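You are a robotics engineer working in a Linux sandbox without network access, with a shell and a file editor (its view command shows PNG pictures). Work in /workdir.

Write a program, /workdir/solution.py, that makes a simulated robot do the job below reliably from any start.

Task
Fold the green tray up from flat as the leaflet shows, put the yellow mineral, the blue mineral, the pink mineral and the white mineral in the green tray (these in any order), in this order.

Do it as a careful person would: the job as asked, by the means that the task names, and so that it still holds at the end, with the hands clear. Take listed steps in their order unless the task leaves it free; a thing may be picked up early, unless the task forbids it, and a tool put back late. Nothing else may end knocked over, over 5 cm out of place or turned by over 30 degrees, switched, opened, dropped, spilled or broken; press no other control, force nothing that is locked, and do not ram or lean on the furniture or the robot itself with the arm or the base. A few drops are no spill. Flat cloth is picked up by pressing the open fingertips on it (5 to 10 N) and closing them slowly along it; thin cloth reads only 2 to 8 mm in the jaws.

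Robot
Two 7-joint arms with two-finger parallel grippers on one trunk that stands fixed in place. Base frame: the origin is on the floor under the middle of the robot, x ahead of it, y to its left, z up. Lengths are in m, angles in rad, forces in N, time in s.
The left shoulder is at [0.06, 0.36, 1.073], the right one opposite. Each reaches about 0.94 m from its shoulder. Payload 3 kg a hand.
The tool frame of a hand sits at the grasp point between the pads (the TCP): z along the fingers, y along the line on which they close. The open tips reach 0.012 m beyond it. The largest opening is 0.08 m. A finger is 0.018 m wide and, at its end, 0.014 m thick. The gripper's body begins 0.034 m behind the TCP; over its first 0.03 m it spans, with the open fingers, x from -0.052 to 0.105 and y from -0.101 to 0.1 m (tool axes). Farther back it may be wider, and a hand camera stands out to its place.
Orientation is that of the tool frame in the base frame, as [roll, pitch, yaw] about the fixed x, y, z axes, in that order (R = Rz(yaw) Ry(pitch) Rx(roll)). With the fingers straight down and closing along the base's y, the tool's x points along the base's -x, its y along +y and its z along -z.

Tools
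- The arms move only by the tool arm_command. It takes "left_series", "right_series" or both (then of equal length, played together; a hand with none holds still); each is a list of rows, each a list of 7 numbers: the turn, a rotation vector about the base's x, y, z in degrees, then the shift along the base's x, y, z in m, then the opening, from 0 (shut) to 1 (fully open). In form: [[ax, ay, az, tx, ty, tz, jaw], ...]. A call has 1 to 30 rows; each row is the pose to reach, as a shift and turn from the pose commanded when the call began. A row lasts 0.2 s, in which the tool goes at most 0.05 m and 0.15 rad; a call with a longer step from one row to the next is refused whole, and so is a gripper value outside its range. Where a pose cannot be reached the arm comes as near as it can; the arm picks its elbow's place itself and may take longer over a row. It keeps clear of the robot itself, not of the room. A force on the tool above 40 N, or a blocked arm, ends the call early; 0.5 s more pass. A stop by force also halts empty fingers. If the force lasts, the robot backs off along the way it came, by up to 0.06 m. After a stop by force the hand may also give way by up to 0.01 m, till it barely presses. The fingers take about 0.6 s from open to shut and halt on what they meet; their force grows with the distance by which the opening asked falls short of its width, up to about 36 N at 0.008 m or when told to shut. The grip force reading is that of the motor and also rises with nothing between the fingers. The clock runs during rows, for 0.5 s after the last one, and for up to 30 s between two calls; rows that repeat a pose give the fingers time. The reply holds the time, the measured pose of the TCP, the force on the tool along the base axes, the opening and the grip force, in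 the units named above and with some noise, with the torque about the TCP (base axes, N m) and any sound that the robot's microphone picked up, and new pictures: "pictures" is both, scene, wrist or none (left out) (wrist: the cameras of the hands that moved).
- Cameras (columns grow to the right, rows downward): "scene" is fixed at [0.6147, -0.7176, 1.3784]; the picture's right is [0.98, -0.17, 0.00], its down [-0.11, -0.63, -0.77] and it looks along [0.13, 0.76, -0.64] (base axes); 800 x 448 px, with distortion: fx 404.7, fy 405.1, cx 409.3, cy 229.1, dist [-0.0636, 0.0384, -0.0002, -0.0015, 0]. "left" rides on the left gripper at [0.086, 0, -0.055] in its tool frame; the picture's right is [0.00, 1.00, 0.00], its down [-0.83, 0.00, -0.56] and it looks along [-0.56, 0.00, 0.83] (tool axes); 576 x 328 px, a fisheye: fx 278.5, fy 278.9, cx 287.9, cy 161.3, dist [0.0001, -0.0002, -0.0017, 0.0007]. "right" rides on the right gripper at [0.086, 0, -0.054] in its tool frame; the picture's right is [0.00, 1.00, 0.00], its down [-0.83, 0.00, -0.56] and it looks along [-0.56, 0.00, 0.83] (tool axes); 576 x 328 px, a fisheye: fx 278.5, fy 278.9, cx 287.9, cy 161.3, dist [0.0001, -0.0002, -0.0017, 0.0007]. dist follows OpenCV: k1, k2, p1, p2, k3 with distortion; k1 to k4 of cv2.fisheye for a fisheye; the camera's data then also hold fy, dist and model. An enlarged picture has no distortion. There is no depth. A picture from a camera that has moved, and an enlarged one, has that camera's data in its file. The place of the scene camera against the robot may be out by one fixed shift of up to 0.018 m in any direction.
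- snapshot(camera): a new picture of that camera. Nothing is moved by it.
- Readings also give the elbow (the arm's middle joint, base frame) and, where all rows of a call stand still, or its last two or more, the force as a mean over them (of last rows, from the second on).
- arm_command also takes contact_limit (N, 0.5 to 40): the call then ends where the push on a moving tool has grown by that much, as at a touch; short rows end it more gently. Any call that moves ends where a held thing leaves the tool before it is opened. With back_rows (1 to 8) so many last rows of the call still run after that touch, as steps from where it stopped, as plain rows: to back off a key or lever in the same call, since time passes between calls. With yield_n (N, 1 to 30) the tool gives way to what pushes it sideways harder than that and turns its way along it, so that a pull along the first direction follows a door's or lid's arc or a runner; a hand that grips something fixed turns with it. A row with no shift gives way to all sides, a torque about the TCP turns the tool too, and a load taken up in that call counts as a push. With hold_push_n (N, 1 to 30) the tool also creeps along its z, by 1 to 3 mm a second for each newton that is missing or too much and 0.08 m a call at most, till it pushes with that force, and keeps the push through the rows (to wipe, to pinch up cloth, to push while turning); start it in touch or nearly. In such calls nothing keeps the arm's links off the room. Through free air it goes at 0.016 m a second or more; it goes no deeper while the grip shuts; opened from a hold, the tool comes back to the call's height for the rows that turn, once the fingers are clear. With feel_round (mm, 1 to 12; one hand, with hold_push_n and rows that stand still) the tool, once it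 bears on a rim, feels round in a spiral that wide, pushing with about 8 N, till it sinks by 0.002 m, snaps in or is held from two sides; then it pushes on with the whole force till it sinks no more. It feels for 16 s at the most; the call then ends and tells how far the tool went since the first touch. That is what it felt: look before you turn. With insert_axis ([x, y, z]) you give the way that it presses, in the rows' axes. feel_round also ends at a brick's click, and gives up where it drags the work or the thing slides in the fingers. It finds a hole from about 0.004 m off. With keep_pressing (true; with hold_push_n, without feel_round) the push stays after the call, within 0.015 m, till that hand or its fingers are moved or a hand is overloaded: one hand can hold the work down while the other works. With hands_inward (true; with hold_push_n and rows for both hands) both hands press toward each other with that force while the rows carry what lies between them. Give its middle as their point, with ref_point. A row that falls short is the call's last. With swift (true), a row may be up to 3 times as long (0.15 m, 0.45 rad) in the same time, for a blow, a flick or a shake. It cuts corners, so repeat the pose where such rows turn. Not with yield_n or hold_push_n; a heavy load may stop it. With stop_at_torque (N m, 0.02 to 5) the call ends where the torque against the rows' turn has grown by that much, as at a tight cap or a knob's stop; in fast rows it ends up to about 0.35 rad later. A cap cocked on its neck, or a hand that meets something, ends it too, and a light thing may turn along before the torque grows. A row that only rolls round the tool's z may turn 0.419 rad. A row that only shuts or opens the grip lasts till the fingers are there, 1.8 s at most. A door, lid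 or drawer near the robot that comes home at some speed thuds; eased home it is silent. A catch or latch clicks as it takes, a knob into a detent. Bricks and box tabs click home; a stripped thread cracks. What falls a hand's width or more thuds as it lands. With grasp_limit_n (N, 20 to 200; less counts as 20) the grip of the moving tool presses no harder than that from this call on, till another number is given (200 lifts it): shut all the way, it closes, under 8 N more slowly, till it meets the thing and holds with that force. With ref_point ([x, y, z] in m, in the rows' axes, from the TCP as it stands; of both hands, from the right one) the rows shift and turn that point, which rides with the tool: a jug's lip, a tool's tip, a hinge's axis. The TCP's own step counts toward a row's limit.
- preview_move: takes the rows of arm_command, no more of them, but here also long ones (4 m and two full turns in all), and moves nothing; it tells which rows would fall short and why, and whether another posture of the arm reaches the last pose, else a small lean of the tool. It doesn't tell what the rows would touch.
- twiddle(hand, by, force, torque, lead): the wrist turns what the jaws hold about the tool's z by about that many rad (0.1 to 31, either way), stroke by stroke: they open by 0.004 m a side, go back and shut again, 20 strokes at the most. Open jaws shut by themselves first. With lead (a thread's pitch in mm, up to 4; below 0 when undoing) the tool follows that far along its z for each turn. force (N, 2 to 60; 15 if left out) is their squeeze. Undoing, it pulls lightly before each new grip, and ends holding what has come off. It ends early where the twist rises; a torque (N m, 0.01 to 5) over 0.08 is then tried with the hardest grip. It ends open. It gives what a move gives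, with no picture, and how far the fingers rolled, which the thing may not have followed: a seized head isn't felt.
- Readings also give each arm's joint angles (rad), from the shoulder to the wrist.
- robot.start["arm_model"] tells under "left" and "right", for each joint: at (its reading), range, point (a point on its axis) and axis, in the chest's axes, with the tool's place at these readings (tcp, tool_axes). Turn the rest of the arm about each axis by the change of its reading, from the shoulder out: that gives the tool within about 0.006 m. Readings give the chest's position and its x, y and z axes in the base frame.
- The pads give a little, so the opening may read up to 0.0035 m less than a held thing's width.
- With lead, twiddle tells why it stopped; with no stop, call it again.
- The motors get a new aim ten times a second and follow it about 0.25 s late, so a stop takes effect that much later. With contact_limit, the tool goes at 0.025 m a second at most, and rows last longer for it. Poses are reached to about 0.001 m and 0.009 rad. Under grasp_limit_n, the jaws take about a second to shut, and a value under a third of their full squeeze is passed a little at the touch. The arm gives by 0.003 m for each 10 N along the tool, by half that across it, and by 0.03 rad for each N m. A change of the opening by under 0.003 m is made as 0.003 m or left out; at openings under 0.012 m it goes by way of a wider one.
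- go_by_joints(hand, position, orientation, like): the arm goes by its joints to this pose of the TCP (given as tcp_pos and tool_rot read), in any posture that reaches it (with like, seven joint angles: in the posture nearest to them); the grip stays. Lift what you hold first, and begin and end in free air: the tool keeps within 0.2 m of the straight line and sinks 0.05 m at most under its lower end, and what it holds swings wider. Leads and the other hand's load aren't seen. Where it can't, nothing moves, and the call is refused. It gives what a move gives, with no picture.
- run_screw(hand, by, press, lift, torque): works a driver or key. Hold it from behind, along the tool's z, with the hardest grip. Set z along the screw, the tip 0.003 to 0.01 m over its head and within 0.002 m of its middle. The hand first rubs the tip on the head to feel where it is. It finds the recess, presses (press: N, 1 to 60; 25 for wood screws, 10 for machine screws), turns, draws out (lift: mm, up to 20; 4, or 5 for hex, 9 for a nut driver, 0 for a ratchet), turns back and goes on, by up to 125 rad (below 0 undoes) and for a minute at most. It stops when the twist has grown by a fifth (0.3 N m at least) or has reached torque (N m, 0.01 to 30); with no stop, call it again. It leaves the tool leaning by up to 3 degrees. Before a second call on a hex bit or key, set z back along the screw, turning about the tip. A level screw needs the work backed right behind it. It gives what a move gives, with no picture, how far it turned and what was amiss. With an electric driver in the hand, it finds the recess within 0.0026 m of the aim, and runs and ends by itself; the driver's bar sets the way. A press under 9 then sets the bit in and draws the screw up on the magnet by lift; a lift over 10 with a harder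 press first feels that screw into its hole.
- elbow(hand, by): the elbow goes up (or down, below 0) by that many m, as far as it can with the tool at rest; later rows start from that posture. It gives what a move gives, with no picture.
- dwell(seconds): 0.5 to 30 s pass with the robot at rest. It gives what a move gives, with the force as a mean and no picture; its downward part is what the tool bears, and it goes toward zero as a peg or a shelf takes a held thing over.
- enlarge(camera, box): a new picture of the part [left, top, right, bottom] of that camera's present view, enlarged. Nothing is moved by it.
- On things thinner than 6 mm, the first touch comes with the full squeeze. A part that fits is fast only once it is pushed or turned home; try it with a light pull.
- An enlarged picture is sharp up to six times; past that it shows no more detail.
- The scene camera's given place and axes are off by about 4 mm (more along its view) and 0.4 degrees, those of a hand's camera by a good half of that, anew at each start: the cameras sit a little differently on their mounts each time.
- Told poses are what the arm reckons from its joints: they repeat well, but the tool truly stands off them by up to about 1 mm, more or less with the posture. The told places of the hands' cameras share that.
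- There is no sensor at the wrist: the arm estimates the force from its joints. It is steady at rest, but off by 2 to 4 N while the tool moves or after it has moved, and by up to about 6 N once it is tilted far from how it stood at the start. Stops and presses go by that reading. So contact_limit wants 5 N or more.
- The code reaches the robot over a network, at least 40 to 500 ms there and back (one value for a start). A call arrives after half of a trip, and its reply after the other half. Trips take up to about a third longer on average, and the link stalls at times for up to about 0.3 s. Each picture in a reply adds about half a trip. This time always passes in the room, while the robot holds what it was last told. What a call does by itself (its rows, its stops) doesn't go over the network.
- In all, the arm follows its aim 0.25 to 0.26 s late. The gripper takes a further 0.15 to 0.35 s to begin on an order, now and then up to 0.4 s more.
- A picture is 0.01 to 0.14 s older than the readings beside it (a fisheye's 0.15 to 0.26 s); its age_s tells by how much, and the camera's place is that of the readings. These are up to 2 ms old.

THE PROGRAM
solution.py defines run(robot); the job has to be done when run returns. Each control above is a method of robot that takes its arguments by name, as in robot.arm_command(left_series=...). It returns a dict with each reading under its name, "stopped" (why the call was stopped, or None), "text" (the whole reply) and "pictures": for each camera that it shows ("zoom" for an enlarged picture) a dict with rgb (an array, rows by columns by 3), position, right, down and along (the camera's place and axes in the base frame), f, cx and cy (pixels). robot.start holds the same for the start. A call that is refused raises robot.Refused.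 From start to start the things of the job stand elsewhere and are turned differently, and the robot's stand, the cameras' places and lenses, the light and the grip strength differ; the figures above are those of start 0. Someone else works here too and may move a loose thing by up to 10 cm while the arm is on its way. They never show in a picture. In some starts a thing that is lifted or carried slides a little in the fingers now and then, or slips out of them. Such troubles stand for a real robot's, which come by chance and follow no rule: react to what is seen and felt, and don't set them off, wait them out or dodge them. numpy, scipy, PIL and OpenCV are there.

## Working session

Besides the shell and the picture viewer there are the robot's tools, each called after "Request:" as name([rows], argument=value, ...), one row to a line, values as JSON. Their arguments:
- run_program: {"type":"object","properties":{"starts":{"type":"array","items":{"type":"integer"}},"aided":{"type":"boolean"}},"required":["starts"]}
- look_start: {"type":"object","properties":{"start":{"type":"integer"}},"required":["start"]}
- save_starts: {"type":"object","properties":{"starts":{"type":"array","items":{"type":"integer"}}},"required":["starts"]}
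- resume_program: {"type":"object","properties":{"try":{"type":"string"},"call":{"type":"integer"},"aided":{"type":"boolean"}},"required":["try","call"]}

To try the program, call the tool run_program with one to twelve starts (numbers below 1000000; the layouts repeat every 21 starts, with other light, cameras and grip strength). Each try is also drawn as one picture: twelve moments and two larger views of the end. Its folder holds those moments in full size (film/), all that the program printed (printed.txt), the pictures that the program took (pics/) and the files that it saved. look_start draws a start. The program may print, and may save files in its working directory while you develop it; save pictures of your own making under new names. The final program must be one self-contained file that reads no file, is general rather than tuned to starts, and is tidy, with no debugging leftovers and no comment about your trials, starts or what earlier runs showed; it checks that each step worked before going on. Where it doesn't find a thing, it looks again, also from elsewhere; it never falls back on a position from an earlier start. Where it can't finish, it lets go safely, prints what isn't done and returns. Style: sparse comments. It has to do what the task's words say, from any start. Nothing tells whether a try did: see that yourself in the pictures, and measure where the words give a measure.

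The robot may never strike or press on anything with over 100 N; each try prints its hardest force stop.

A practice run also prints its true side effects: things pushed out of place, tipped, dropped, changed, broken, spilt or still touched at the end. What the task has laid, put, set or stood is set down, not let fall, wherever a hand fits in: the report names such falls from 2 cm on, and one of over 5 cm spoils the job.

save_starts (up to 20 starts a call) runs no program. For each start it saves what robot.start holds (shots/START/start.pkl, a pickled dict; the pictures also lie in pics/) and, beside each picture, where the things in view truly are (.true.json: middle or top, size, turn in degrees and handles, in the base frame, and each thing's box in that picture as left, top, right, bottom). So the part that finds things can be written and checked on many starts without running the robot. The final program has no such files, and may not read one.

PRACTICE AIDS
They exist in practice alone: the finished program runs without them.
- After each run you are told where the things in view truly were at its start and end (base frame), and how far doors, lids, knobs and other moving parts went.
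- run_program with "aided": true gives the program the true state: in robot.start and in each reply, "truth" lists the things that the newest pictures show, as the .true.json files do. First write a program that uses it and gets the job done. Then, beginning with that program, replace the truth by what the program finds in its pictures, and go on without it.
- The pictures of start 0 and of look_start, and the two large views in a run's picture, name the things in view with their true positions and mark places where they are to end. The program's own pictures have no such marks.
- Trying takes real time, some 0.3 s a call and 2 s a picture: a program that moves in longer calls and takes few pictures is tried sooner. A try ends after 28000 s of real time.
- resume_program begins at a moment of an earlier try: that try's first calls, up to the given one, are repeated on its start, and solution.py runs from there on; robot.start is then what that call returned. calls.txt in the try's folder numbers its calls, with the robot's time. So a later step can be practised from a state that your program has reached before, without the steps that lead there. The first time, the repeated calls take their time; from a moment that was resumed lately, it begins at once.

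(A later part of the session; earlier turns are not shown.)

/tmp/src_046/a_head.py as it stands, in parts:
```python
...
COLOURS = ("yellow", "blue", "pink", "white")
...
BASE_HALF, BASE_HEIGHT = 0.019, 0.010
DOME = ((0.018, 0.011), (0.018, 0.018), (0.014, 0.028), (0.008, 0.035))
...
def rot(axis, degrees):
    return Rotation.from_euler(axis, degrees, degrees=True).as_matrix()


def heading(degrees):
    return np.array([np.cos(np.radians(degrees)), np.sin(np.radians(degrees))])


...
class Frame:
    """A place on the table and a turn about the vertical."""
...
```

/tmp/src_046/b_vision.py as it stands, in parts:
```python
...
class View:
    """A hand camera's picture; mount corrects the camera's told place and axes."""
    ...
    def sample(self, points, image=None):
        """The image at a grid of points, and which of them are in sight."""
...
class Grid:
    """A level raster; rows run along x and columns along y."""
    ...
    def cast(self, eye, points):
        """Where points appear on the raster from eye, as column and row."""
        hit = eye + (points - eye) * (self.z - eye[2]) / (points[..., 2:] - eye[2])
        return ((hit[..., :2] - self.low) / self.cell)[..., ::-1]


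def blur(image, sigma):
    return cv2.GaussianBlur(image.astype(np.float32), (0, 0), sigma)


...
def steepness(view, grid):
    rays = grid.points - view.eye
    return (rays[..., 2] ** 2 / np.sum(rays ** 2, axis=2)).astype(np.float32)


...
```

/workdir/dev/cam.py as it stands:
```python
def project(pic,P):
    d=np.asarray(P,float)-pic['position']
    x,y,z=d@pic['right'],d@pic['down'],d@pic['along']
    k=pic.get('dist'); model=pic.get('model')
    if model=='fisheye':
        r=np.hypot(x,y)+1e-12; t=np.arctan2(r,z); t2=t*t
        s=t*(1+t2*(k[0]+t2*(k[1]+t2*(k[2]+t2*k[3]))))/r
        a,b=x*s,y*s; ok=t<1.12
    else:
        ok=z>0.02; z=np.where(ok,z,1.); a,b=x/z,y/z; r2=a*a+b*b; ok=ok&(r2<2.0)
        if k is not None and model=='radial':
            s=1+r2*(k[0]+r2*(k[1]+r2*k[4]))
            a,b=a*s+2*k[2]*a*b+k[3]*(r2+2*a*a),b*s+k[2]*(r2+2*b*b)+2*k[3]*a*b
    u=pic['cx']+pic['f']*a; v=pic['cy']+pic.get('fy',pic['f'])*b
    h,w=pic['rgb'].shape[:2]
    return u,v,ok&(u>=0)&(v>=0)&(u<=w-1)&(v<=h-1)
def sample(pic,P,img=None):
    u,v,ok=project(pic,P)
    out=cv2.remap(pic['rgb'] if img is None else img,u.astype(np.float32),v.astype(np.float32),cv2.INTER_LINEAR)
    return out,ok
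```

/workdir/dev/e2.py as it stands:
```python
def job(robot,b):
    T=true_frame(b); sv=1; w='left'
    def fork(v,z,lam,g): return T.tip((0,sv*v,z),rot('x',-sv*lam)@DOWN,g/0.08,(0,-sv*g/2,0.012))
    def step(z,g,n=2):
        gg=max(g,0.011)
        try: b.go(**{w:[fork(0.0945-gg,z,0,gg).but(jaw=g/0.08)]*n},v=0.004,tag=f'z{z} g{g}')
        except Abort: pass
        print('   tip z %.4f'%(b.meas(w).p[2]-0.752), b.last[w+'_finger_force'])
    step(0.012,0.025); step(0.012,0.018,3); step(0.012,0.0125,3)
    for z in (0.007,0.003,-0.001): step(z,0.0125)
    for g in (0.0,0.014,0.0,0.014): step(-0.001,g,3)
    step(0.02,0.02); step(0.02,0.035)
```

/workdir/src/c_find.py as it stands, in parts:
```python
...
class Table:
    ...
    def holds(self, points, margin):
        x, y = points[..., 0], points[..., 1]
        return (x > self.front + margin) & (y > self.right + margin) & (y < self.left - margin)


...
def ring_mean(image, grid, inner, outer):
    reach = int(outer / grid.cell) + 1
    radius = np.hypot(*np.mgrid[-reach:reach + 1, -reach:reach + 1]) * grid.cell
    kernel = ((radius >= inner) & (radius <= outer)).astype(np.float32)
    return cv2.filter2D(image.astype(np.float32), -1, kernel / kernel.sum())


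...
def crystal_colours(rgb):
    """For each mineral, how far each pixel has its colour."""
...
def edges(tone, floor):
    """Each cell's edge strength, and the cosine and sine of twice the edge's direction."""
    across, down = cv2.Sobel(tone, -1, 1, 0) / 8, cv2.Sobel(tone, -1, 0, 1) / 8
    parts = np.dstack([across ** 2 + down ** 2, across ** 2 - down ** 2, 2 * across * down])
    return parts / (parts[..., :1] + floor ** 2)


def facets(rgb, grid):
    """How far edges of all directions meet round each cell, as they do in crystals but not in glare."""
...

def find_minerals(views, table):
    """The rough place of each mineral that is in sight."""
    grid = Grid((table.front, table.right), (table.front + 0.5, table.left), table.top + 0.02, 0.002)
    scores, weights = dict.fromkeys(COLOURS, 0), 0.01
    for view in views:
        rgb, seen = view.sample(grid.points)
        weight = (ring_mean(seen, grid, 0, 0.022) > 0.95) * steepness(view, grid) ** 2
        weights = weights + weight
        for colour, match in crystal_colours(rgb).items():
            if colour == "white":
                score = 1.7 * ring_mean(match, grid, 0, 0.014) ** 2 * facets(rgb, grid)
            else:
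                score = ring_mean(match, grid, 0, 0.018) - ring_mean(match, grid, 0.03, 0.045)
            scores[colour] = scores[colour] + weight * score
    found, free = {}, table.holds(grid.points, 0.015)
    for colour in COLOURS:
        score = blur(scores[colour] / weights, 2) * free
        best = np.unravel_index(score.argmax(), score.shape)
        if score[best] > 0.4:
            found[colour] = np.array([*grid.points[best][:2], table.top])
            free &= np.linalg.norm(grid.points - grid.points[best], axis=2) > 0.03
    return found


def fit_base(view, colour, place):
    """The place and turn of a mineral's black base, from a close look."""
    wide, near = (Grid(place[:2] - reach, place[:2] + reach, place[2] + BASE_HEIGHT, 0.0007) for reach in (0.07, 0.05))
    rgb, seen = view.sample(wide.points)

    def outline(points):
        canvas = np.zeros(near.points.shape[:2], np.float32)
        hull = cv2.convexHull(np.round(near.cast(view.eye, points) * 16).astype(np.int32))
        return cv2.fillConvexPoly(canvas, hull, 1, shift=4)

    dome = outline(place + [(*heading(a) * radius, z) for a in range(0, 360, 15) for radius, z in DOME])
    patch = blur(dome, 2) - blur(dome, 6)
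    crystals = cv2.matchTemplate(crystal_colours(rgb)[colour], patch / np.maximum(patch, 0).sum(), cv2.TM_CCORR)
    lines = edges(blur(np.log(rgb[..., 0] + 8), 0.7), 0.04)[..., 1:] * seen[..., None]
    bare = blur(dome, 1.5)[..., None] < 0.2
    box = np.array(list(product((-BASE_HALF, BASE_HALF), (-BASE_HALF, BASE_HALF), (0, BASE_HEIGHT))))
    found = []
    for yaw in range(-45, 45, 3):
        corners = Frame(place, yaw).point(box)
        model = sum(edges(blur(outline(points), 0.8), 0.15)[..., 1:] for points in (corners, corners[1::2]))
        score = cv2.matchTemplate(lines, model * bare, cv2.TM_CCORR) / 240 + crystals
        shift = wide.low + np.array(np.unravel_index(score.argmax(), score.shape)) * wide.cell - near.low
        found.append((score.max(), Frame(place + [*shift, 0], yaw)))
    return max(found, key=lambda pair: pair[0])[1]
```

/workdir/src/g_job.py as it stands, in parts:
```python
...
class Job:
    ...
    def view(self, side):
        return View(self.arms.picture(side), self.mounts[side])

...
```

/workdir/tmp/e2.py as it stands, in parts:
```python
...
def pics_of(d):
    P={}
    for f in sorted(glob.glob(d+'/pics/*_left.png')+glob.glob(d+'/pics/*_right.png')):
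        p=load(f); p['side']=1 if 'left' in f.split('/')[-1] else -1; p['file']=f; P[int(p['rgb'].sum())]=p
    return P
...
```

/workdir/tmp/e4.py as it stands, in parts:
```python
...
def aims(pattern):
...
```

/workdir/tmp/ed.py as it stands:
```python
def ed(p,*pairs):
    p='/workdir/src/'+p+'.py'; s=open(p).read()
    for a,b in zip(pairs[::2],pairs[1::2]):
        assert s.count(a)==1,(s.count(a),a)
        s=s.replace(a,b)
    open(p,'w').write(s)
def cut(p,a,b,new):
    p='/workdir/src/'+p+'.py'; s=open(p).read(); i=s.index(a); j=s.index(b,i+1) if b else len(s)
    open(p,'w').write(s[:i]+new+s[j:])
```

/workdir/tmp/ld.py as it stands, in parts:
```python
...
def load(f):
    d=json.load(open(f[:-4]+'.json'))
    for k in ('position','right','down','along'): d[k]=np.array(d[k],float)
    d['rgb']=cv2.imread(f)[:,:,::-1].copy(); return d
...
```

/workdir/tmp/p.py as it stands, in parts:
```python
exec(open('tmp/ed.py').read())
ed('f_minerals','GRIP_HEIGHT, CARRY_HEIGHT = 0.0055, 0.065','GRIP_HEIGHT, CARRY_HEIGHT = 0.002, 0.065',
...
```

```bash
cd /workdir && cat tmp/ld.py; cat > tmp/e7.py <<'EOF'
exec(open('/workdir/tmp/e4.py').read().rsplit("\nif __name__",1)[0])
def all_looks(pattern):
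    out=[]
    for d in sorted(glob.glob('/workdir/runs/'+pattern)):
        name=d.split('/')[-1]
        try:
            P=pics_of(d); L=pickle.load(open(d+'/dump.pkl','rb'))[1]
        except Exception as e: print(name,e); continue
        for l in L:
            try: l['views']=[View(P[s],l['mounts'][P[s]['side']]) for s in l['sums']]
            except KeyError: continue
            l['tab']=Table(*l['table']); l['run']=name; out.append(l)
    return out
if __name__=='__main__':
    L=all_looks('05[0-9]*'); print(len(L))
    for l in L:
        T=l['last']
        t=[(c,T[c+' mineral']['tilt'],np.round(T[c+' mineral']['centre'],3).tolist()) for c in COLOURS if c+' mineral' in T and T[c+' mineral']['tilt']>20]
        if t: print(l['run'],l['call'],len(l['views']),t)
EOF
time python3 tmp/e7.py
```

```text
import numpy as np, cv2, json, glob, sys
exec(open('/workdir/dev/cam.py').read())
def load(f):
    d=json.load(open(f[:-4]+'.json'))
    for k in ('position','right','down','along'): d[k]=np.array(d[k],float)
    d['rgb']=cv2.imread(f)[:,:,::-1].copy(); return d
def truth_of(s):
    T={}
    for f in glob.glob(f'/workdir/shots/{s}/pics/*.true.json'):
        d=json.load(open(f))
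        for t in (d if isinstance(d,list) else d.get('things',[])): T[t['name']]=t
    return T
def src(*names):
    for n in names: exec(compile(open(f'/workdir/src/{n}.py').read(),n,'exec'),globals())
np.set_printoptions(precision=2,suppress=True,linewidth=200)
481
050_start4 281 4 [('blue', 88, [0.754, 0.165, 0.759])]
050_start4 294 4 [('blue', 88, [0.592, -0.042, 0.762])]
050_start4 306 4 [('blue', 88, [0.592, -0.042, 0.762])]
050_start4 318 4 [('blue', 88, [0.592, -0.042, 0.762])]
055_start17 27 2 [('pink', 111, [0.6, -0.255, 0.756])]
055_start17 33 2 [('pink', 111, [0.6, -0.255, 0.756])]
055_start17 45 2 [('pink', 111, [0.719, -0.382, 0.756])]
055_start17 58 2 [('pink', 111, [0.719, -0.382, 0.756])]
055_start17 66 4 [('pink', 111, [0.719, -0.382, 0.756])]
055_start17 73 2 [('pink', 111, [0.719, -0.382, 0.756])]
055_start17 80 2 [('pink', 111, [0.719, -0.382, 0.756])]
055_start17 87 2 [('pink', 111, [0.719, -0.382, 0.756])]
055_start17 98 2 [('pink', 111, [0.719, -0.382, 0.756])]
055_start17 112 2 [('pink', 111, [0.719, -0.382, 0.756])]
055_start17 125 2 [('pink', 111, [0.719, -0.382, 0.756])]
055_start17 136 4 [('pink', 111, [0.719, -0.382, 0.756])]
055_start17 154 4 [('pink', 111, [0.719, -0.382, 0.756])]
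055_start17 171 4 [('pink', 111, [0.719, -0.382, 0.756])]
055_start17 186 4 [('pink', 111, [0.719, -0.382, 0.756])]
055_start17 219 4 [('pink', 111, [0.719, -0.382, 0.756])]
055_start17 233 4 [('pink', 111, [0.719, -0.382, 0.756])]
055_start17 266 4 [('pink', 111, [0.719, -0.382, 0.756])]
055_start17 279 4 [('pink', 111, [0.719, -0.382, 0.756])]
055_start17 292 4 [('pink', 111, [0.719, -0.382, 0.756])]
055_start17 307 8 [('pink', 125, [0.633, -0.2, 0.754])]
055_start17 316 8 [('pink', 125, [0.633, -0.2, 0.754])]
055_start17 332 10 [('pink', 125, [0.622, -0.1, 0.757])]
056_start8 269 4 [('blue', 126, [0.663, 0.241, 0.757])]
056_start8 275 4 [('blue', 126, [0.663, 0.241, 0.757])]
056_start8 286 4 [('blue', 126, [0.663, 0.241, 0.757]), ('pink', 88, [0.64, -0.208, 0.76])]
056_start8 292 4 [('blue', 126, [0.663, 0.241, 0.757]), ('pink', 88, [0.64, -0.208, 0.76])]
056_start8 303 4 [('blue', 126, [0.663, 0.241, 0.757]), ('pink', 88, [0.64, -0.208, 0.76]), ('white', 97, [0.68, -0.416, 0.759])]
056_start8 309 4 [('blue', 126, [0.663, 0.241, 0.757]), ('pink', 88, [0.64, -0.208, 0.76]), ('white', 97, [0.68, -0.416, 0.759])]
057_start15 245 4 [('yellow', 89, [0.688, 0.215, 0.759])]
057_start15 251 4 [('yellow', 89, [0.688, 0.215, 0.759])]
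057_start15 262 4 [('yellow', 89, [0.688, 0.215, 0.759]), ('blue', 88, [0.665, 0.273, 0.759])]
057_start15 268 4 [('yellow', 89, [0.688, 0.215, 0.759]), ('blue', 88, [0.665, 0.273, 0.759])]
057_start15 279 4 [('yellow', 89, [0.688, 0.215, 0.759]), ('blue', 88, [0.665, 0.273, 0.759])]
057_start15 285 4 [('yellow', 89, [0.688, 0.215, 0.759]), ('blue', 88, [0.665, 0.273, 0.759])]
057_start15 296 4 [('yellow', 89, [0.688, 0.215, 0.759]), ('blue', 88, [0.665, 0.273, 0.759]), ('white', 99, [0.744, -0.409, 0.758])]
057_start15 302 4 [('yellow', 89, [0.688, 0.215, 0.759]), ('blue', 88, [0.665, 0.273, 0.759]), ('white', 99, [0.744, -0.409, 0.758])]
058_start16 258 4 [('yellow', 88, [0.605, 0.172, 0.76])]
058_start16 264 4 [('yellow', 88, [0.605, 0.172, 0.76])]
058_start16 275 4 [('yellow', 88, [0.605, 0.172, 0.76]), ('blue', 88, [0.665, 0.276, 0.759])]
058_start16 281 4 [('yellow', 88, [0.605, 0.172, 0.76]), ('blue', 88, [0.665, 0.276, 0.759])]
058_start16 292 4 [('yellow', 88, [0.605, 0.172, 0.76]), ('blue', 88, [0.665, 0.276, 0.759]), ('pink', 88, [0.61, -0.251, 0.76])]
058_start16 298 4 [('yellow', 88, [0.605, 0.172, 0.76]), ('blue', 88, [0.665, 0.276, 0.759]), ('pink', 88, [0.61, -0.251, 0.76])]
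058_start16 309 4 [('yellow', 88, [0.605, 0.172, 0.76]), ('blue', 88, [0.665, 0.276, 0.759]), ('pink', 88, [0.61, -0.251, 0.76])]
058_start16 315 4 [('yellow', 88, [0.605, 0.172, 0.76]), ('blue', 88, [0.665, 0.276, 0.759]), ('pink', 88, [0.61, -0.251, 0.76])]
059_start19 258 10 [('yellow', 88, [0.434, 0.347, 0.02])]
059_start19 267 10 [('yellow', 88, [0.434, 0.347, 0.02])]
059_start19 281 10 [('yellow', 88, [0.434, 0.347, 0.02]), ('blue', 113, [0.661, 0.37, 0.756])]
059_start19 290 10 [('yellow', 88, [0.434, 0.347, 0.02]), ('blue', 113, [0.661, 0.37, 0.756])]
059_start19 304 10 [('yellow', 88, [0.434, 0.347, 0.02]), ('blue', 113, [0.661, 0.37, 0.756])]
059_start19 313 10 [('yellow', 88, [0.434, 0.347, 0.02]), ('blue', 113, [0.661, 0.37, 0.756])]
059_start19 327 10 [('yellow', 88, [0.434, 0.347, 0.02]), ('blue', 113, [0.661, 0.37, 0.756]), ('white', 122, [0.678, -0.354, 0.757])]
059_start19 336 10 [('yellow', 88, [0.434, 0.347, 0.02]), ('blue', 113, [0.661, 0.37, 0.756]), ('white', 122, [0.678, -0.354, 0.757])]
real	0m13.840s
user	0m12.920s
sys	0m1.038s
```

```bash
cd /workdir && cat > tmp/e8.py <<'EOF'
exec(open('/workdir/tmp/e7.py').read().rsplit("\nif __name__",1)[0])
def view_scores(view,grid):
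    rgb, seen = view.sample(grid.points)
    weight = (ring_mean(seen, grid, 0, 0.022) > 0.95) * steepness(view, grid) ** 2
    S={}
    for colour, match in crystal_colours(rgb).items():
        if colour == "white": S[colour] = 1.7 * ring_mean(match, grid, 0, 0.014) ** 2 * facets(rgb, grid)
        else: S[colour] = ring_mean(match, grid, 0, 0.018) - ring_mean(match, grid, 0.03, 0.045)
    return weight,S
def stats(views,table,T):
    grid = Grid((table.front, table.right), (table.front + 0.5, table.left), table.top + 0.02, 0.002)
    V=[view_scores(v,grid) for v in views]; W=sum(w for w,_ in V)+0.01
    free=table.holds(grid.points,0.015); R={}
    for c in COLOURS:
        if c+' mineral' not in T: continue
        p=np.array(T[c+' mineral']['centre'][:2]); d=np.linalg.norm(grid.points[...,:2]-p,axis=2)
        f=free.copy()
        for o in COLOURS:
            if o!=c and o+' mineral' in T: f&=np.linalg.norm(grid.points[...,:2]-T[o+' mineral']['centre'][:2],axis=2)>0.03
        s=blur(sum(w*S[c] for w,S in V)/W,2)
        m=np.max([blur(S[c],2)*(w>0.3) for w,S in V],axis=0)
        k=np.unravel_index((s*f*(d>0.04)).argmax(),s.shape)
        R[c]=(T[c+' mineral']['tilt'],(s*(d<0.025)).max(),(s*f*(d>0.04)).max(),(m*(d<0.025)).max(),(m*f*(d>0.04)).max(),grid.points[k][:2])
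    return R
if __name__=='__main__':
    L=all_looks('05[0-9]*'); out=[]
    for i,l in enumerate(L):
        T=l['last']
        tipped=any(T[c+' mineral']['tilt']>20 for c in COLOURS if c+' mineral' in T)
        if not tipped and i%3: continue
        vs=l['views']; n=len(vs)
        if n in (8,10): vs=vs[:n-6]
        R=stats(vs,l['tab'],T)
        for c,r in R.items(): out.append((l['run'],l['call'],c,*r))
    pickle.dump(out,open('tmp/st8.pkl','wb'))
    for c in COLOURS:
        up=np.array([o[4:8] for o in out if o[2]==c and o[3]<20])
        print(c,'upright n',len(up),'true min',up[:,0].min().round(2),'false max',np.sort(up[:,1])[-5:],'single false',np.sort(up[:,3])[-5:])
        for o in out:
            if o[2]==c and o[3]>20: print('   ',o[0],o[1],o[3],np.array(o[4:8]))
EOF
time python3 tmp/e8.py
```

```text
yellow upright n 171 true min 0.77 false max [0.22 0.23 0.23 0.24 0.24] single false [0.21 0.21 0.22 0.22 0.23]
    057_start15 245 89 [0.87 0.04 0.89 0.08]
    057_start15 251 89 [0.87 0.06 0.88 0.12]
    057_start15 262 89 [0.84 0.05 0.85 0.1 ]
    057_start15 268 89 [0.84 0.06 0.85 0.11]
    057_start15 279 89 [0.84 0.05 0.85 0.11]
    057_start15 285 89 [0.86 0.05 0.87 0.12]
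    057_start15 296 89 [0.83 0.04 0.84 0.07]
    057_start15 302 89 [0.87 0.05 0.88 0.09]
    058_start16 258 88 [0.71 0.16 0.83 0.14]
    058_start16 264 88 [0.71 0.15 0.83 0.15]
    058_start16 275 88 [0.71 0.17 0.82 0.15]
    058_start16 281 88 [0.71 0.17 0.84 0.17]
    058_start16 292 88 [0.71 0.14 0.85 0.14]
    058_start16 298 88 [0.71 0.17 0.85 0.14]
    058_start16 309 88 [0.71 0.15 0.84 0.16]
    058_start16 315 88 [0.71 0.15 0.83 0.14]
    059_start19 258 88 [ 0.    0.12 -0.    0.2 ]
    059_start19 267 88 [ 0.    0.11 -0.    0.2 ]
    059_start19 281 88 [ 0.    0.1  -0.    0.21]
    059_start19 290 88 [0.   0.11 0.   0.2 ]
    059_start19 304 88 [ 0.    0.11 -0.    0.24]
    059_start19 313 88 [ 0.   0.1 -0.   0.2]
    059_start19 327 88 [ 0.    0.1  -0.    0.21]
    059_start19 336 88 [ 0.   0.1 -0.   0.2]
blue upright n 167 true min 0.0 false max [0.   0.   0.   0.   0.01] single false [0.   0.   0.   0.   0.01]
    050_start4 281 88 [0.66 0.   0.67 0.  ]
    050_start4 294 88 [0.57 0.   0.92 0.  ]
    050_start4 306 88 [0.59 0.   0.93 0.  ]
    050_start4 318 88 [0.59 0.   0.93 0.  ]
    056_start8 269 126 [0.59 0.   0.59 0.  ]
    056_start8 275 126 [0.58 0.   0.57 0.  ]
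    056_start8 286 126 [0.56 0.   0.55 0.  ]
    056_start8 292 126 [0.57 0.   0.56 0.  ]
    056_start8 303 126 [0.57 0.   0.57 0.  ]
    056_start8 309 126 [0.58 0.   0.57 0.  ]
    057_start15 262 88 [0.86 0.   0.89 0.  ]
    057_start15 268 88 [0.85 0.   0.88 0.  ]
    057_start15 279 88 [0.85 0.   0.87 0.  ]
    057_start15 285 88 [0.85 0.   0.87 0.  ]
    057_start15 296 88 [0.86 0.   0.88 0.  ]
    057_start15 302 88 [0.86 0.   0.88 0.  ]
    058_start16 275 88 [0.72 0.   0.78 0.  ]
    058_start16 281 88 [0.72 0.   0.78 0.  ]
    058_start16 292 88 [0.73 0.   0.78 0.  ]
    058_start16 298 88 [0.74 0.   0.79 0.  ]
    058_start16 309 88 [0.72 0.   0.78 0.  ]
    058_start16 315 88 [0.72 0.   0.77 0.  ]
    059_start19 281 113 [0.7  0.   0.71 0.  ]
    059_start19 290 113 [0.71 0.   0.73 0.  ]
    059_start19 304 113 [0.7  0.   0.71 0.  ]
    059_start19 313 113 [0.68 0.   0.68 0.  ]
    059_start19 327 113 [0.71 0.   0.72 0.  ]
    059_start19 336 113 [0.69 0.   0.69 0.  ]
pink upright n 164 true min 0.76 false max [0.12 0.12 0.12 0.14 0.15] single false [0.02 0.02 0.04 0.04 0.06]
    055_start17 27 111 [0.53 0.   0.47 0.  ]
    055_start17 33 111 [0.53 0.   0.47 0.  ]
    055_start17 45 111 [0.64 0.01 0.63 0.01]
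    055_start17 58 111 [0.68 0.01 0.68 0.01]
    055_start17 66 111 [0.7  0.   0.69 0.  ]
    055_start17 73 111 [0.68 0.01 0.67 0.01]
    055_start17 80 111 [0.68 0.01 0.67 0.  ]
    055_start17 87 111 [0.67 0.   0.65 0.  ]
    055_start17 98 111 [0.69 0.   0.68 0.  ]
    055_start17 112 111 [0.7  0.   0.69 0.  ]
    055_start17 125 111 [0.68 0.01 0.67 0.  ]
    055_start17 136 111 [0.68 0.   0.67 0.  ]
    055_start17 154 111 [0.69 0.01 0.69 0.01]
    055_start17 171 111 [0.69 0.01 0.68 0.  ]
    055_start17 186 111 [0.68 0.   0.68 0.  ]
    055_start17 219 111 [0.68 0.   0.67 0.  ]
    055_start17 233 111 [0.7  0.01 0.69 0.  ]
    055_start17 266 111 [0.68 0.01 0.67 0.01]
    055_start17 279 111 [0.69 0.01 0.68 0.01]
    055_start17 292 111 [0.7  0.   0.69 0.  ]
    055_start17 307 125 [0.41 0.   0.42 0.  ]
    055_start17 316 125 [0.42 0.   0.43 0.  ]
    055_start17 332 125 [0.13 0.   0.2  0.  ]
    056_start8 286 88 [0.61 0.01 0.7  0.01]
    056_start8 292 88 [0.61 0.   0.7  0.  ]
    056_start8 303 88 [0.6  0.07 0.7  0.01]
    056_start8 309 88 [0.61 0.02 0.7  0.  ]
    058_start16 292 88 [0.71 0.01 0.78 0.01]
    058_start16 298 88 [0.71 0.01 0.77 0.  ]
    058_start16 309 88 [0.72 0.   0.78 0.  ]
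    058_start16 315 88 [0.71 0.01 0.78 0.  ]
white upright n 189 true min 0.01 false max [0.4  0.41 0.41 0.41 0.42] single false [0.35 0.35 0.35 0.36 0.4 ]
    056_start8 303 97 [0.63 0.14 0.68 0.12]
    056_start8 309 97 [0.59 0.14 0.66 0.1 ]
    057_start15 296 99 [0.7  0.31 0.78 0.28]
    057_start15 302 99 [0.66 0.3  0.73 0.26]
    059_start19 327 122 [0.76 0.21 0.8  0.11]
    059_start19 336 122 [0.74 0.23 0.77 0.1 ]
real	1m13.944s
user	1m10.536s
sys	0m3.381s
```

```bash
cd /workdir && cat > tmp/e9.py <<'EOF'
exec(open('/workdir/tmp/e7.py').read().rsplit("\nif __name__",1)[0])
L=all_looks('055_start17')
rows=[]
for l in L:
    if l['call'] in (307,332):
        p=np.array([*l['last']['pink mineral']['centre'][:2],l['table'][0]+0.015]); g=Grid(p[:2]-0.05,p[:2]+0.05,p[2],0.0007)
        ims=[(255*(v.sample(g.points)[0]/255)**0.6).astype(np.uint8)[:142,:142,::-1] for v in l['views']]
        while len(ims)<10: ims.append(ims[0]*0)
        rows+= [np.hstack(ims[:5]),np.hstack(ims[5:])]
cv2.imwrite('tmp/m1.png',cv2.resize(np.vstack(rows),None,fx=1.4,fy=1.4))
EOF
python3 tmp/e9.py; ./lg.py 055_start17 | tail -12
```

```text
set tray square on table #125 > 0.614,-0.041,0 V4 p:e2,t111
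fold left ears in #136 > 0.615,-0.041,0 V4 p:e2,t111 LF=88/88 LB=90/90
fold right ears in #154 > 0.615,-0.041,0 V4 p:e4,t111 RF=91/91 RB=91/89
crease left end #171 > 0.616,-0.042,0 V4 p:e2,t111 Lo=32/35 Lt=11/7
roll left end in #186 [#210 click, click] > 0.616,-0.043,0 V4 p:e2,t111 Lo=87/89 Lt=89/88 Li=91/91
crease right end #219 > 0.617,-0.046,0 V4 p:e2,t111 Ro=32/36 Rt=8/1
roll right end in #233 [#254 click, click] > 0.617,-0.044,-0 V4 p:e4,t111 Ro=89/89 Rt=90/89 Ri=90/90
put yellow in tray #266 aim 15 14.0 [ 0.5 -1.2] -1.0 > 0.617,-0.043,-0 V4 p:e4,t111
put blue in tray #279 aim -27 -24.0 [-0.8  0.1] 3.0 > 0.617,-0.045,0 V4 p:e4,t111
put pink in tray #292 aim 0 0.0 [ 0.2 -4.2] 10.0 [#300 lost] > 0.618,-0.045,-0 V8 p:e6,t125
put pink in tray #307 > 0.617,-0.044,-0 V8 p:e6,t125 w:e16,t0 LF=110/90
put pink in tray #316 aim -33 56.0 [2.4 3.2] -18.0
```

View /workdir/tmp/m1.png

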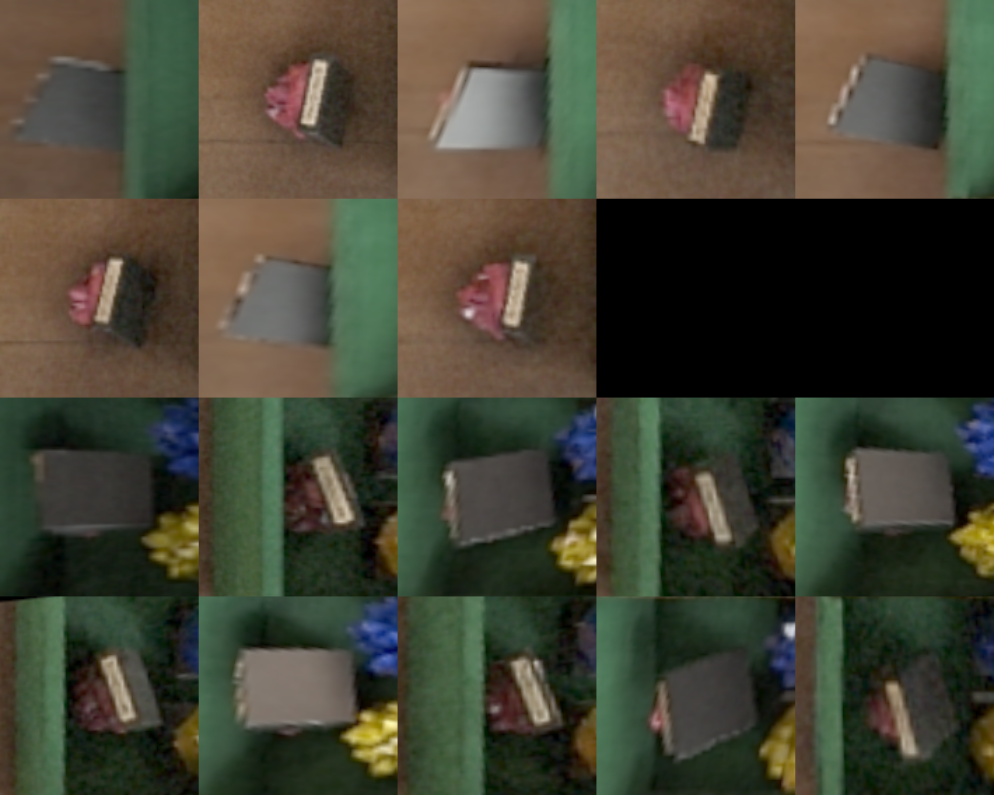

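```bash
cd /workdir && cat > tmp/e10.py <<'EOF'
exec(open('/workdir/tmp/e7.py').read().rsplit("\nif __name__",1)[0])
RS=(0.018,0.012,0.008)
def stats(views,table,T):
    grid = Grid((table.front, table.right), (table.front + 0.5, table.left), table.top + 0.02, 0.002)
    M={(c,r):0 for c in COLOURS for r in RS}
    for view in views:
        rgb, seen = view.sample(grid.points)
        w = (ring_mean(seen, grid, 0, 0.022) > 0.95) * (steepness(view, grid)>0.5)
        fa=facets(rgb,grid)
        for c,match in crystal_colours(rgb).items():
            out=ring_mean(match, grid, 0.03, 0.045)
            for r in RS:
                s=1.7*ring_mean(match,grid,0,r*14/18)**2*fa if c=='white' else ring_mean(match,grid,0,r)-out
                M[c,r]=np.maximum(M[c,r],blur(s,1)*w)
    free=table.holds(grid.points,0.015); R={}
    for c in COLOURS:
        if c+' mineral' not in T: continue
        p=np.array(T[c+' mineral']['centre'][:2]); d=np.linalg.norm(grid.points[...,:2]-p,axis=2)
        f=free.copy()
        for o in COLOURS:
            if o!=c and o+' mineral' in T: f&=np.linalg.norm(grid.points[...,:2]-T[o+' mineral']['centre'][:2],axis=2)>0.03
        R[c]=(T[c+' mineral']['tilt'],*[x for r in RS for x in ((M[c,r]*(d<0.025)).max(),(M[c,r]*f*(d>0.04)).max())])
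    return R
if __name__=='__main__':
    L=all_looks('05[0-9]*'); out=[]
    for i,l in enumerate(L):
        T=l['last']
        tipped=any(T[c+' mineral']['tilt']>100 for c in COLOURS if c+' mineral' in T)
        if not tipped and i%4: continue
        R=stats(l['views'],l['tab'],T)
        for c,r in R.items(): out.append((l['run'],l['call'],c,*r))
    for c in COLOURS:
        up=np.array([o[4:] for o in out if o[2]==c])
        print(c,'n',len(up),'false',*[np.percentile(up[:,k],(50,90,100)) for k in (1,3,5)])
        last=None
        for o in out:
            if o[2]==c and o[3]>100 and (last!=(o[0],o[3]) or o[3]==125): print('   ',o[0],o[1],o[3],np.array(o[4:])); last=(o[0],o[3])
EOF
time python3 tmp/e10.py
```

```text
yellow n 146 false [0.1  0.2  0.24] [0.17 0.32 0.39] [0.28 0.46 0.56]
blue n 146 false [0.   0.   0.03] [0. 0. 0.] [0. 0. 0.]
    056_start8 269 126 [0.63 0.   0.91 0.   0.99 0.  ]
    059_start19 281 113 [0.83 0.   0.93 0.   0.97 0.  ]
pink n 146 false [0.   0.01 0.07] [0.   0.01 0.08] [0.   0.02 0.09]
    055_start17 27 111 [0.49 0.01 0.81 0.   0.96 0.  ]
    055_start17 307 125 [0.54 0.01 0.85 0.01 0.98 0.02]
    055_start17 316 125 [0.53 0.   0.81 0.   0.97 0.01]
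    055_start17 332 125 [0.22 0.   0.46 0.   0.73 0.  ]
white n 146 false [0.3  0.46 0.49] [0.33 0.47 0.52] [0.36 0.49 0.54]
    059_start19 327 122 [0.94 0.34 0.96 0.41 0.96 0.44]
real	1m8.108s
user	1m6.108s
sys	0m2.225s
```

```bash
cd /workdir && python3 - <<'EOF'
import pickle,numpy as np
np.set_printoptions(precision=2,suppress=True,linewidth=200)
o=pickle.load(open('tmp/st8.pkl','rb'))
for c in ('white','blue'):
    w=sorted([x for x in o if x[2]==c],key=lambda x:x[4])
    for x in w[:10]: print(x[:4],np.array(x[4:8]),x[8])
w=sorted([x for x in o if x[2]=='white'],key=lambda x:-x[5])
for x in w[:14]: print(x[:4],np.array(x[4:8]),x[8])
EOF
```

```text
('055_start17', 307, 'white', 0) [0.01 0.13 0.   0.08] [ 0.97 -0.22]
('055_start17', 316, 'white', 0) [0.01 0.14 0.   0.08] [ 0.97 -0.22]
('055_start17', 58, 'white', 0) [0.52 0.28 0.55 0.26] [0.81 0.31]
('055_start17', 219, 'white', 0) [0.53 0.26 0.56 0.27] [0.81 0.3 ]
('050_start6', 99, 'white', 0) [0.53 0.21 0.51 0.26] [ 0.76 -0.28]
('055_start17', 87, 'white', 0) [0.53 0.28 0.56 0.26] [0.81 0.3 ]
('055_start17', 154, 'white', 0) [0.54 0.27 0.56 0.26] [0.81 0.31]
('055_start17', 136, 'white', 0) [0.54 0.27 0.57 0.26] [0.81 0.3 ]
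('055_start17', 80, 'white', 0) [0.55 0.27 0.55 0.26] [0.81 0.3 ]
('056_start8', 269, 'white', 0) [0.55 0.13 0.61 0.16] [ 0.8  -0.44]
('050_start0', 16, 'blue', 0) [0. 0. 0. 0.] [ 0.56 -0.45]
('056_start8', 286, 'blue', 126) [0.56 0.   0.55 0.  ] [0.91 0.24]
('050_start4', 294, 'blue', 88) [0.57 0.   0.92 0.  ] [ 0.59 -0.45]
('056_start8', 303, 'blue', 126) [0.57 0.   0.57 0.  ] [0.91 0.25]
('056_start8', 292, 'blue', 126) [0.57 0.   0.56 0.  ] [ 0.61 -0.19]
('056_start8', 309, 'blue', 126) [0.58 0.   0.57 0.  ] [ 0.61 -0.2 ]
('056_start8', 275, 'blue', 126) [0.58 0.   0.57 0.  ] [0.9  0.24]
('056_start8', 269, 'blue', 126) [0.59 0.   0.59 0.  ] [0.91 0.24]
('050_start4', 306, 'blue', 88) [0.59 0.   0.93 0.  ] [ 0.59 -0.45]
('050_start4', 318, 'blue', 88) [0.59 0.   0.93 0.  ] [ 0.59 -0.45]
('054_start15', 136, 'white', 0) [0.95 0.42 1.03 0.29] [ 0.87 -0.22]
('054_start15', 256, 'white', 0) [0.92 0.41 1.02 0.31] [ 0.87 -0.22]
('054_start15', 51, 'white', 0) [0.8  0.41 0.82 0.32] [ 0.87 -0.21]
('057_start15', 262, 'white', 0) [0.93 0.41 0.99 0.32] [ 0.87 -0.22]
('054_start15', 89, 'white', 0) [0.92 0.4  1.   0.29] [ 0.87 -0.22]
('055_start4', 84, 'white', 0) [0.78 0.4  0.85 0.29] [ 0.85 -0.15]
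('057_start15', 245, 'white', 0) [0.92 0.4  1.03 0.31] [ 0.87 -0.22]
('055_start4', 27, 'white', 0) [0.82 0.4  0.88 0.29] [ 0.85 -0.15]
('050_start4', 306, 'white', 0) [0.76 0.4  0.83 0.33] [ 0.85 -0.15]
('050_start4', 78, 'white', 0) [0.77 0.4  0.85 0.28] [ 0.85 -0.15]
('050_start4', 24, 'white', 0) [0.82 0.4  0.87 0.3 ] [ 0.85 -0.15]
('050_start4', 117, 'white', 0) [0.72 0.4  0.78 0.34] [ 0.85 -0.15]
('057_start15', 251, 'white', 0) [0.91 0.39 1.03 0.4 ] [ 0.87 -0.22]
('054_start15', 26, 'white', 0) [0.85 0.39 0.87 0.32] [ 0.87 -0.21]
```

```bash
cd /workdir && cat tmp/ed.py && cat > tmp/p1.py <<'EOF'
exec(open('tmp/ed.py').read())
cut('c_find','def find_minerals','def fit_base','''def crystal_scores(rgb, grid, radius):
    """For each mineral, how well a patch of that radius round each cell passes for its crystals."""
    return {colour: 1.7 * ring_mean(match, grid, 0, 0.78 * radius) ** 2 * facets(rgb, grid) if colour == "white"
            else ring_mean(match, grid, 0, radius) - ring_mean(match, grid, 0.03, 0.045)
            for colour, match in crystal_colours(rgb).items()}


def find_minerals(views, table, glimpse=False):
    """The rough place of each mineral in sight. A tipped one may give only a glimpse of its crystals, in one view."""
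    grid = Grid((table.front, table.right), (table.front + 0.5, table.left), table.top + 0.02, 0.002)
    scores, weights = [], []
    for view in views:
        rgb, seen = view.sample(grid.points)
        scores.append(crystal_scores(rgb, grid, 0.008 if glimpse else 0.018))
        weights.append((ring_mean(seen, grid, 0, 0.022) > 0.95) * steepness(view, grid) ** 2)
    found, free, weights = {}, table.holds(grid.points, 0.015), np.array(weights)
    for colour in COLOURS:
        layers = np.array([score[colour] for score in scores])
        if glimpse:
            score = blur(np.max(layers * (weights > 0.25), axis=0), 1) * free
        else:
            score = blur(np.sum(layers * weights, axis=0) / (weights.sum(axis=0) + 0.01), 2) * free
        best = np.unravel_index(score.argmax(), score.shape)
        if score[best] > (0.6 if glimpse else 0.45):
            found[colour] = np.array([*grid.points[best][:2], table.top])
            free &= np.linalg.norm(grid.points - grid.points[best], axis=2) > 0.03
    return found


''')
EOF
python3 tmp/p1.py; cat > tmp/e11.py <<'EOF'
exec(open('/workdir/tmp/e4.py').read().rsplit("\nif __name__",1)[0])
s=open('/workdir/src/c_find.py').read(); s=s[s.index('def fit_base'):].replace("return max(found, key=lambda pair: pair[0])[1]","return max(found, key=lambda pair: pair[0])").replace('def fit_base','def fb'); exec(s)
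A=aims('05[0-9]*'); rng=np.random.default_rng(0)
up=[];em=[]
for i,a in enumerate(A):
    t=a['truth']; v=View(a['pic'],a['mount']); p=np.array([*t['centre'][:2],a['table'][0]])
    if t['tilt']>20:
        sc,b=fb(v,a['colour'],p+[*rng.normal(0,0.006,2),0]); f=find_minerals([v],Table(*a['table'])).get(a['colour'])
        print(a['colour'],t['tilt'],round(sc,2),(b.origin-p)[:2]*1e3,None if f is None else (f-p)[:2]*1e3)
    elif i%5==0:
        up.append(fb(v,a['colour'],p)[0]); em.append(fb(v,a['colour'],p+[*heading(rng.uniform(-100,100))*0.07,0])[0])
print(np.sort(up)); print(np.sort(em))
EOF
time python3 tmp/e11.py
```

```text
def ed(p,*pairs):
    p='/workdir/src/'+p+'.py'; s=open(p).read()
    for a,b in zip(pairs[::2],pairs[1::2]):
        assert s.count(a)==1,(s.count(a),a)
        s=s.replace(a,b)
    open(p,'w').write(s)
def cut(p,a,b,new):
    p='/workdir/src/'+p+'.py'; s=open(p).read(); i=s.index(a); j=s.index(b,i+1) if b else len(s)
    open(p,'w').write(s[:i]+new+s[j:])
blue 88 1.54 [0.37 5.32] [ 0.01 -0.72]
pink 111 1.38 [ 0.04 -1.73] [-0.51  2.93]
pink 111 1.36 [-0.48 -4.36] [-1.51  3.93]
pink 125 1.03 [3.24 5.64] [-3.51 -4.07]
blue 126 1.07 [ 0.16 -7.25] [-4.09  1.41]
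blue 126 1.15 [ 3.08 -5.62] [-4.09 -0.59]
blue 126 1.12 [ 5.69 -5.11] [-6.09  1.41]
pink 88 0.86 [13.12  8.35] [ 4.91 -5.59]
pink 88 1.16 [19.76 -5.69] [ 0.91 -5.59]
pink 88 1.31 [-0.21  3.84] None
white 97 1.17 [ 3.55 -2.53] [2.91 0.41]
white 97 1.5 [ 22.44 -24.23] [2.91 2.41]
white 97 1.12 [ 1.97 -6.92] [ 4.91 -3.59]
yellow 89 1.64 [5.18 2.3 ] [2.3  1.97]
yellow 89 1.67 [ 6.13 -0.22] [2.3  1.97]
yellow 89 1.63 [ 3.78 -2.56] [ 2.3  -0.03]
blue 88 1.82 [ 9.27 -0.55] [ 5.3  -0.03]
blue 88 2.11 [7.7  0.52] [ 5.3  -0.03]
blue 88 1.85 [ 4.8  -0.32] [ 3.3  -0.03]
white 99 1.07 [3.7  0.72] [2.3  1.97]
white 99 1.1 [0.79 3.53] [2.3  3.97]
white 99 1.07 [-20.22  11.73] [ 0.3  -0.03]
yellow 88 1.54 [ 5.21 -0.11] [3.13 0.14]
yellow 88 1.49 [2.51 1.43] [3.13 2.14]
yellow 88 1.39 [ 4.9  -1.27] [3.13 0.14]
blue 88 1.63 [ 4.25 -1.07] [ 1.13 -1.86]
blue 88 1.63 [ 4.78 -4.61] [-0.87  0.14]
blue 88 1.76 [ 5.97 -4.23] [ 1.13 -1.86]
pink 88 1.48 [6.28 6.25] [ 0.13 -0.86]
pink 88 1.83 [3.3  3.59] [2.13 1.14]
pink 88 1.41 [6.7  3.69] [ 0.13 -0.86]
yellow 88 0.93 [ -8.11 -14.75] None
yellow 88 1.34 [11.49 11.02] None
yellow 88 1.03 [ 25.14 -11.89] None
blue 113 1.14 [-1.95  4.84] None
blue 113 1.03 [-2.48  5.82] None
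blue 113 1.17 [-5.77  5.  ] None
white 122 0.92 [-8.79  0.26] [6.45 3.84]
white 122 0.94 [ 15.95 -17.39] None
white 122 0.9 [-8.83 15.35] [2.45 1.84]
[0.45 1.65 1.69 1.8  1.82 1.89 1.94 2.01 2.06 2.08 2.38 2.4  2.47 2.48 2.5  2.52 2.53 2.55 2.57 2.57 2.58 2.6  2.6  2.65 2.66 2.66 2.68 2.7  2.71 2.76 2.77 2.79 2.82 2.84 3.2  3.21]
[0.14 0.16 0.16 0.16 0.17 0.19 0.24 0.24 0.25 0.26 0.26 0.27 0.28 0.29 0.3  0.31 0.31 0.33 0.33 0.34 0.41 0.45 0.45 0.51 0.52 0.53 0.55 0.63 0.73 0.85 0.86 1.03 1.09 1.13 1.49 1.88]
real	0m15.306s
user	0m15.085s
sys	0m0.411s
```

```bash
cd /workdir && cat > tmp/fb2.py <<'EOF'
BASE = np.array(list(product((-BASE_HALF, BASE_HALF), (-BASE_HALF, BASE_HALF), (-0.013, BASE_HEIGHT - 0.013))))
CRYSTALS = np.array([(*heading(a) * radius, z - 0.013) for a in range(0, 360, 15) for radius, z in DOME])
ATTITUDES = [(0, 0, yaw) for yaw in range(-45, 45, 3)] + [(*lie, yaw) for lie in ((0, 90), (0, 112), (45, 124)) for yaw in range(0, 360, 10)]
def fb(view, colour, place, K=1.0):
    wide, near = (Grid(place[:2] - reach, place[:2] + reach, place[2] + BASE_HEIGHT, 0.0007) for reach in (0.07, 0.05))
    rgb, seen = view.sample(wide.points)

    def outline(points):
        canvas = np.zeros(near.points.shape[:2], np.float32)
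        hull = cv2.convexHull(np.round(near.cast(view.eye, points) * 16).astype(np.int32))
        return cv2.fillConvexPoly(canvas, hull, 1, shift=4)

    match = crystal_colours(rgb)[colour]
    lines = edges(blur(np.log(rgb[..., 0] + 8), 0.7), 0.04)[..., 1:] * seen[..., None]
    found = []
    for attitude in ATTITUDES:
        turn = rot("zyz", attitude)
        middle = place - (0, 0, (BASE @ turn[2]).min())
        corners, dome = middle + BASE @ turn.T, outline(middle + CRYSTALS @ turn.T)
        facing = int((view.eye - middle) @ turn[:, 2] > 0)
        whole, face = outline(corners), outline(corners[facing::2])
        dome = dome if facing else dome * (1 - whole)
        model = sum(edges(blur(shape, 0.8), 0.15)[..., 1:] for shape in (whole, face))
        if facing: model = model * (blur(dome, 1.5)[..., None] < 0.2)
        patch = blur(dome, 2) - blur(dome, 6)
        e = cv2.matchTemplate(lines, model, cv2.TM_CCORR) / 240; c = cv2.matchTemplate(match, patch, cv2.TM_CCORR) / 300
        score = e + K * c
        k = np.unravel_index(score.argmax(), score.shape)
        shift = wide.low + np.array(k) * wide.cell - near.low
        found.append((score.max(), Frame(place + [*shift, 0], attitude[2]), attitude, e[k], c[k], corners + [*shift, 0], np.maximum(patch,0).sum()))
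    return max(found[:30], key=lambda pair: pair[0]), max(found[30:], key=lambda pair: pair[0])
EOF
cat > tmp/e12.py <<'EOF'
exec(open('/workdir/tmp/e4.py').read().rsplit("\nif __name__",1)[0])
exec(open('/workdir/tmp/fb2.py').read())
A=aims('05[0-9]*'); rng=np.random.default_rng(0)
up=[];ims=[]
for i,a in enumerate(A):
    t=a['truth']; v=View(a['pic'],a['mount']); p=np.array([*t['centre'][:2],a['table'][0]])
    if t['tilt']>20:
        u,b=fb(v,a['colour'],p+[*rng.normal(0,0.005,2),0])
        print(a['colour'],t['tilt'],'up',np.array([u[0],u[3],u[4]]),'tip',np.array([b[0],b[3],b[4]]),b[2],((b[1].origin-p)[:2]*1e3).round(),t['yaw'])
        g=Grid(p[:2]-0.04,p[:2]+0.04,p[2]+0.01,0.0006); im=(255*(v.sample(g.points)[0]/255)**0.5).astype(np.uint8)[...,::-1].copy()
        q=g.cast(v.eye,b[5]).astype(int)
        for m in range(8):
            for n in (1,2,4):
                if not m&n: cv2.line(im,tuple(q[m].tolist()),tuple(q[m|n].tolist()),(0,255,0) if b[0]>u[0] else (0,0,255),1)
        ims.append(im[:133,:133])
    elif i%5==0:
        u,b=fb(v,a['colour'],p); up.append((u[0]-b[0],u[0],u[4],u[6]))
up=np.array(up); print(np.sort(up[:,0])); print(np.median(up,axis=0))
while len(ims)%8: ims.append(ims[0]*0)
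cv2.imwrite('tmp/m1.png',np.vstack([np.hstack(ims[i:i+8]) for i in range(0,len(ims),8)]))
EOF
time python3 tmp/e12.py
```

```text
blue 88 up [1.58 1.14 0.45] tip [2.24 1.51 0.72] (0, 90, 290) [-1.  8.] 15.0
pink 111 up [1.4  0.92 0.47] tip [2.83 2.06 0.77] (0, 112, 100) [ 3. -7.] 83.0
pink 111 up [1.41 0.98 0.43] tip [3.28 2.62 0.66] (0, 112, 90) [ 3. -6.] 80.0
pink 125 up [ 1.04  1.06 -0.03] tip [2.42 2.08 0.34] (0, 112, 260) [7. 0.] 165.0
blue 126 up [1.1  0.82 0.28] tip [2.46 1.94 0.52] (45, 124, 210) [6. 2.] 71.0
blue 126 up [1.21 1.09 0.13] tip [2.26 1.61 0.65] (45, 124, 200) [6. 4.] 71.0
blue 126 up [1.2  0.92 0.27] tip [2.57 1.96 0.61] (45, 124, 200) [8. 1.] 71.0
pink 88 up [0.97 0.94 0.03] tip [2.58 2.   0.58] (0, 90, 310) [-5.  6.] 40.0
pink 88 up [1.08 0.84 0.24] tip [2.1  1.48 0.62] (0, 90, 310) [-6.  4.] 40.0
pink 88 up [1.29 1.08 0.21] tip [3.2  2.65 0.55] (0, 90, 310) [-6.  4.] 40.0
white 97 up [1.2  1.01 0.2 ] tip [1.91 1.76 0.15] (45, 124, 90) [ 7. -1.] 90.0
white 97 up [1.23 1.06 0.17] tip [3.06 2.67 0.39] (0, 90, 110) [ 3. -5.] 90.0
white 97 up [1.14 0.99 0.14] tip [1.91 1.8  0.11] (0, 112, 80) [ -5. -20.] 90.0
yellow 89 up [1.66 0.91 0.75] tip [2.5  1.77 0.73] (0, 90, 190) [8. 1.] -121.0
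yellow 89 up [1.69 1.   0.69] tip [2.69 1.87 0.82] (0, 90, 190) [6. 1.] -121.0
yellow 89 up [1.65 0.86 0.79] tip [2.4 1.7 0.7] (0, 90, 190) [ 8. -0.] -121.0
blue 88 up [1.83 1.08 0.75] tip [2.9  2.1  0.79] (0, 90, 180) [ 8. -1.] -93.0
blue 88 up [2.13 1.36 0.77] tip [2.79 1.94 0.84] (0, 90, 180) [ 8. -1.] -93.0
blue 88 up [1.85 1.09 0.76] tip [2.82 2.09 0.73] (0, 90, 180) [ 8. -2.] -93.0
white 99 up [1.06 0.85 0.21] tip [2.08 2.08 0.  ] (45, 124, 340) [ 7. -2.] 126.0
white 99 up [1.08 0.88 0.2 ] tip [2.04 1.87 0.17] (0, 90, 220) [ 3. -1.] 126.0
white 99 up [0.91 0.77 0.14] tip [1.82 1.74 0.08] (45, 124, 230) [4. 2.] 126.0
yellow 88 up [1.58 0.82 0.76] tip [2.55 1.77 0.78] (0, 90, 170) [ 7. -1.] -103.0
yellow 88 up [1.57 0.76 0.81] tip [2.29 1.47 0.82] (0, 90, 170) [ 6. -2.] -103.0
yellow 88 up [1.47 0.77 0.69] tip [2.54 1.89 0.65] (0, 90, 170) [ 5. -4.] -103.0
blue 88 up [1.61 0.89 0.72] tip [3.05 2.31 0.75] (0, 90, 140) [ 5. -4.] -132.0
blue 88 up [1.63 1.27 0.36] tip [2.39 1.99 0.4 ] (0, 112, 110) [ 6. -3.] -132.0
blue 88 up [1.82 1.23 0.6 ] tip [2.97 2.2  0.76] (0, 90, 140) [ 5. -4.] -132.0
pink 88 up [1.58 1.24 0.34] tip [2.52 1.83 0.69] (0, 90, 230) [3. 3.] -39.0
pink 88 up [1.84 1.12 0.72] tip [2.86 2.12 0.74] (0, 90, 230) [6. 5.] -39.0
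pink 88 up [1.49 1.1  0.39] tip [2.21 1.86 0.35] (0, 112, 260) [5. 4.] -39.0
yellow 88 up [0.89 0.89 0.  ] tip [1.96 1.96 0.  ] (0, 90, 80) [5. 8.] 19.0
yellow 88 up [ 1.35  1.35 -0.  ] tip [1.87 1.87 0.  ] (0, 90, 110) [10.  5.] 19.0
yellow 88 up [0.96 0.96 0.  ] tip [ 1.71  1.71 -0.  ] (0, 90, 270) [7. 9.] 19.0
blue 113 up [1.19 0.93 0.26] tip [1.75 1.67 0.07] (45, 124, 300) [-9.  5.] 179.0
blue 113 up [1.06 0.78 0.28] tip [1.55 1.07 0.48] (45, 124, 300) [-9.  7.] 179.0
blue 113 up [1.23 1.06 0.17] tip [2.  1.9 0.1] (0, 112, 330) [-2.  5.] 179.0
white 122 up [0.9  0.83 0.08] tip [2.56 2.32 0.24] (45, 124, 130) [ 1. -3.] 28.0
white 122 up [0.89 0.75 0.14] tip [2.06 1.81 0.26] (0, 112, 130) [ 5. -5.] 28.0
white 122 up [0.92 0.86 0.06] tip [2.   1.93 0.07] (45, 124, 130) [ 3. -7.] 28.0
[-0.23 -0.14 -0.11 -0.04  0.02  0.14  0.14  0.15  0.21  0.37  0.46  0.48  0.63  0.64  0.65  0.69  0.69  0.71  0.73  0.8   0.81  0.83  0.83  0.83  0.86  0.89  0.9   0.91  0.97  1.01  1.05  1.06  1.11
  1.14  1.17  1.18]
[  0.72   2.55   0.83 301.99]
real	0m45.990s
user	0m46.003s
sys	0m0.168s
```

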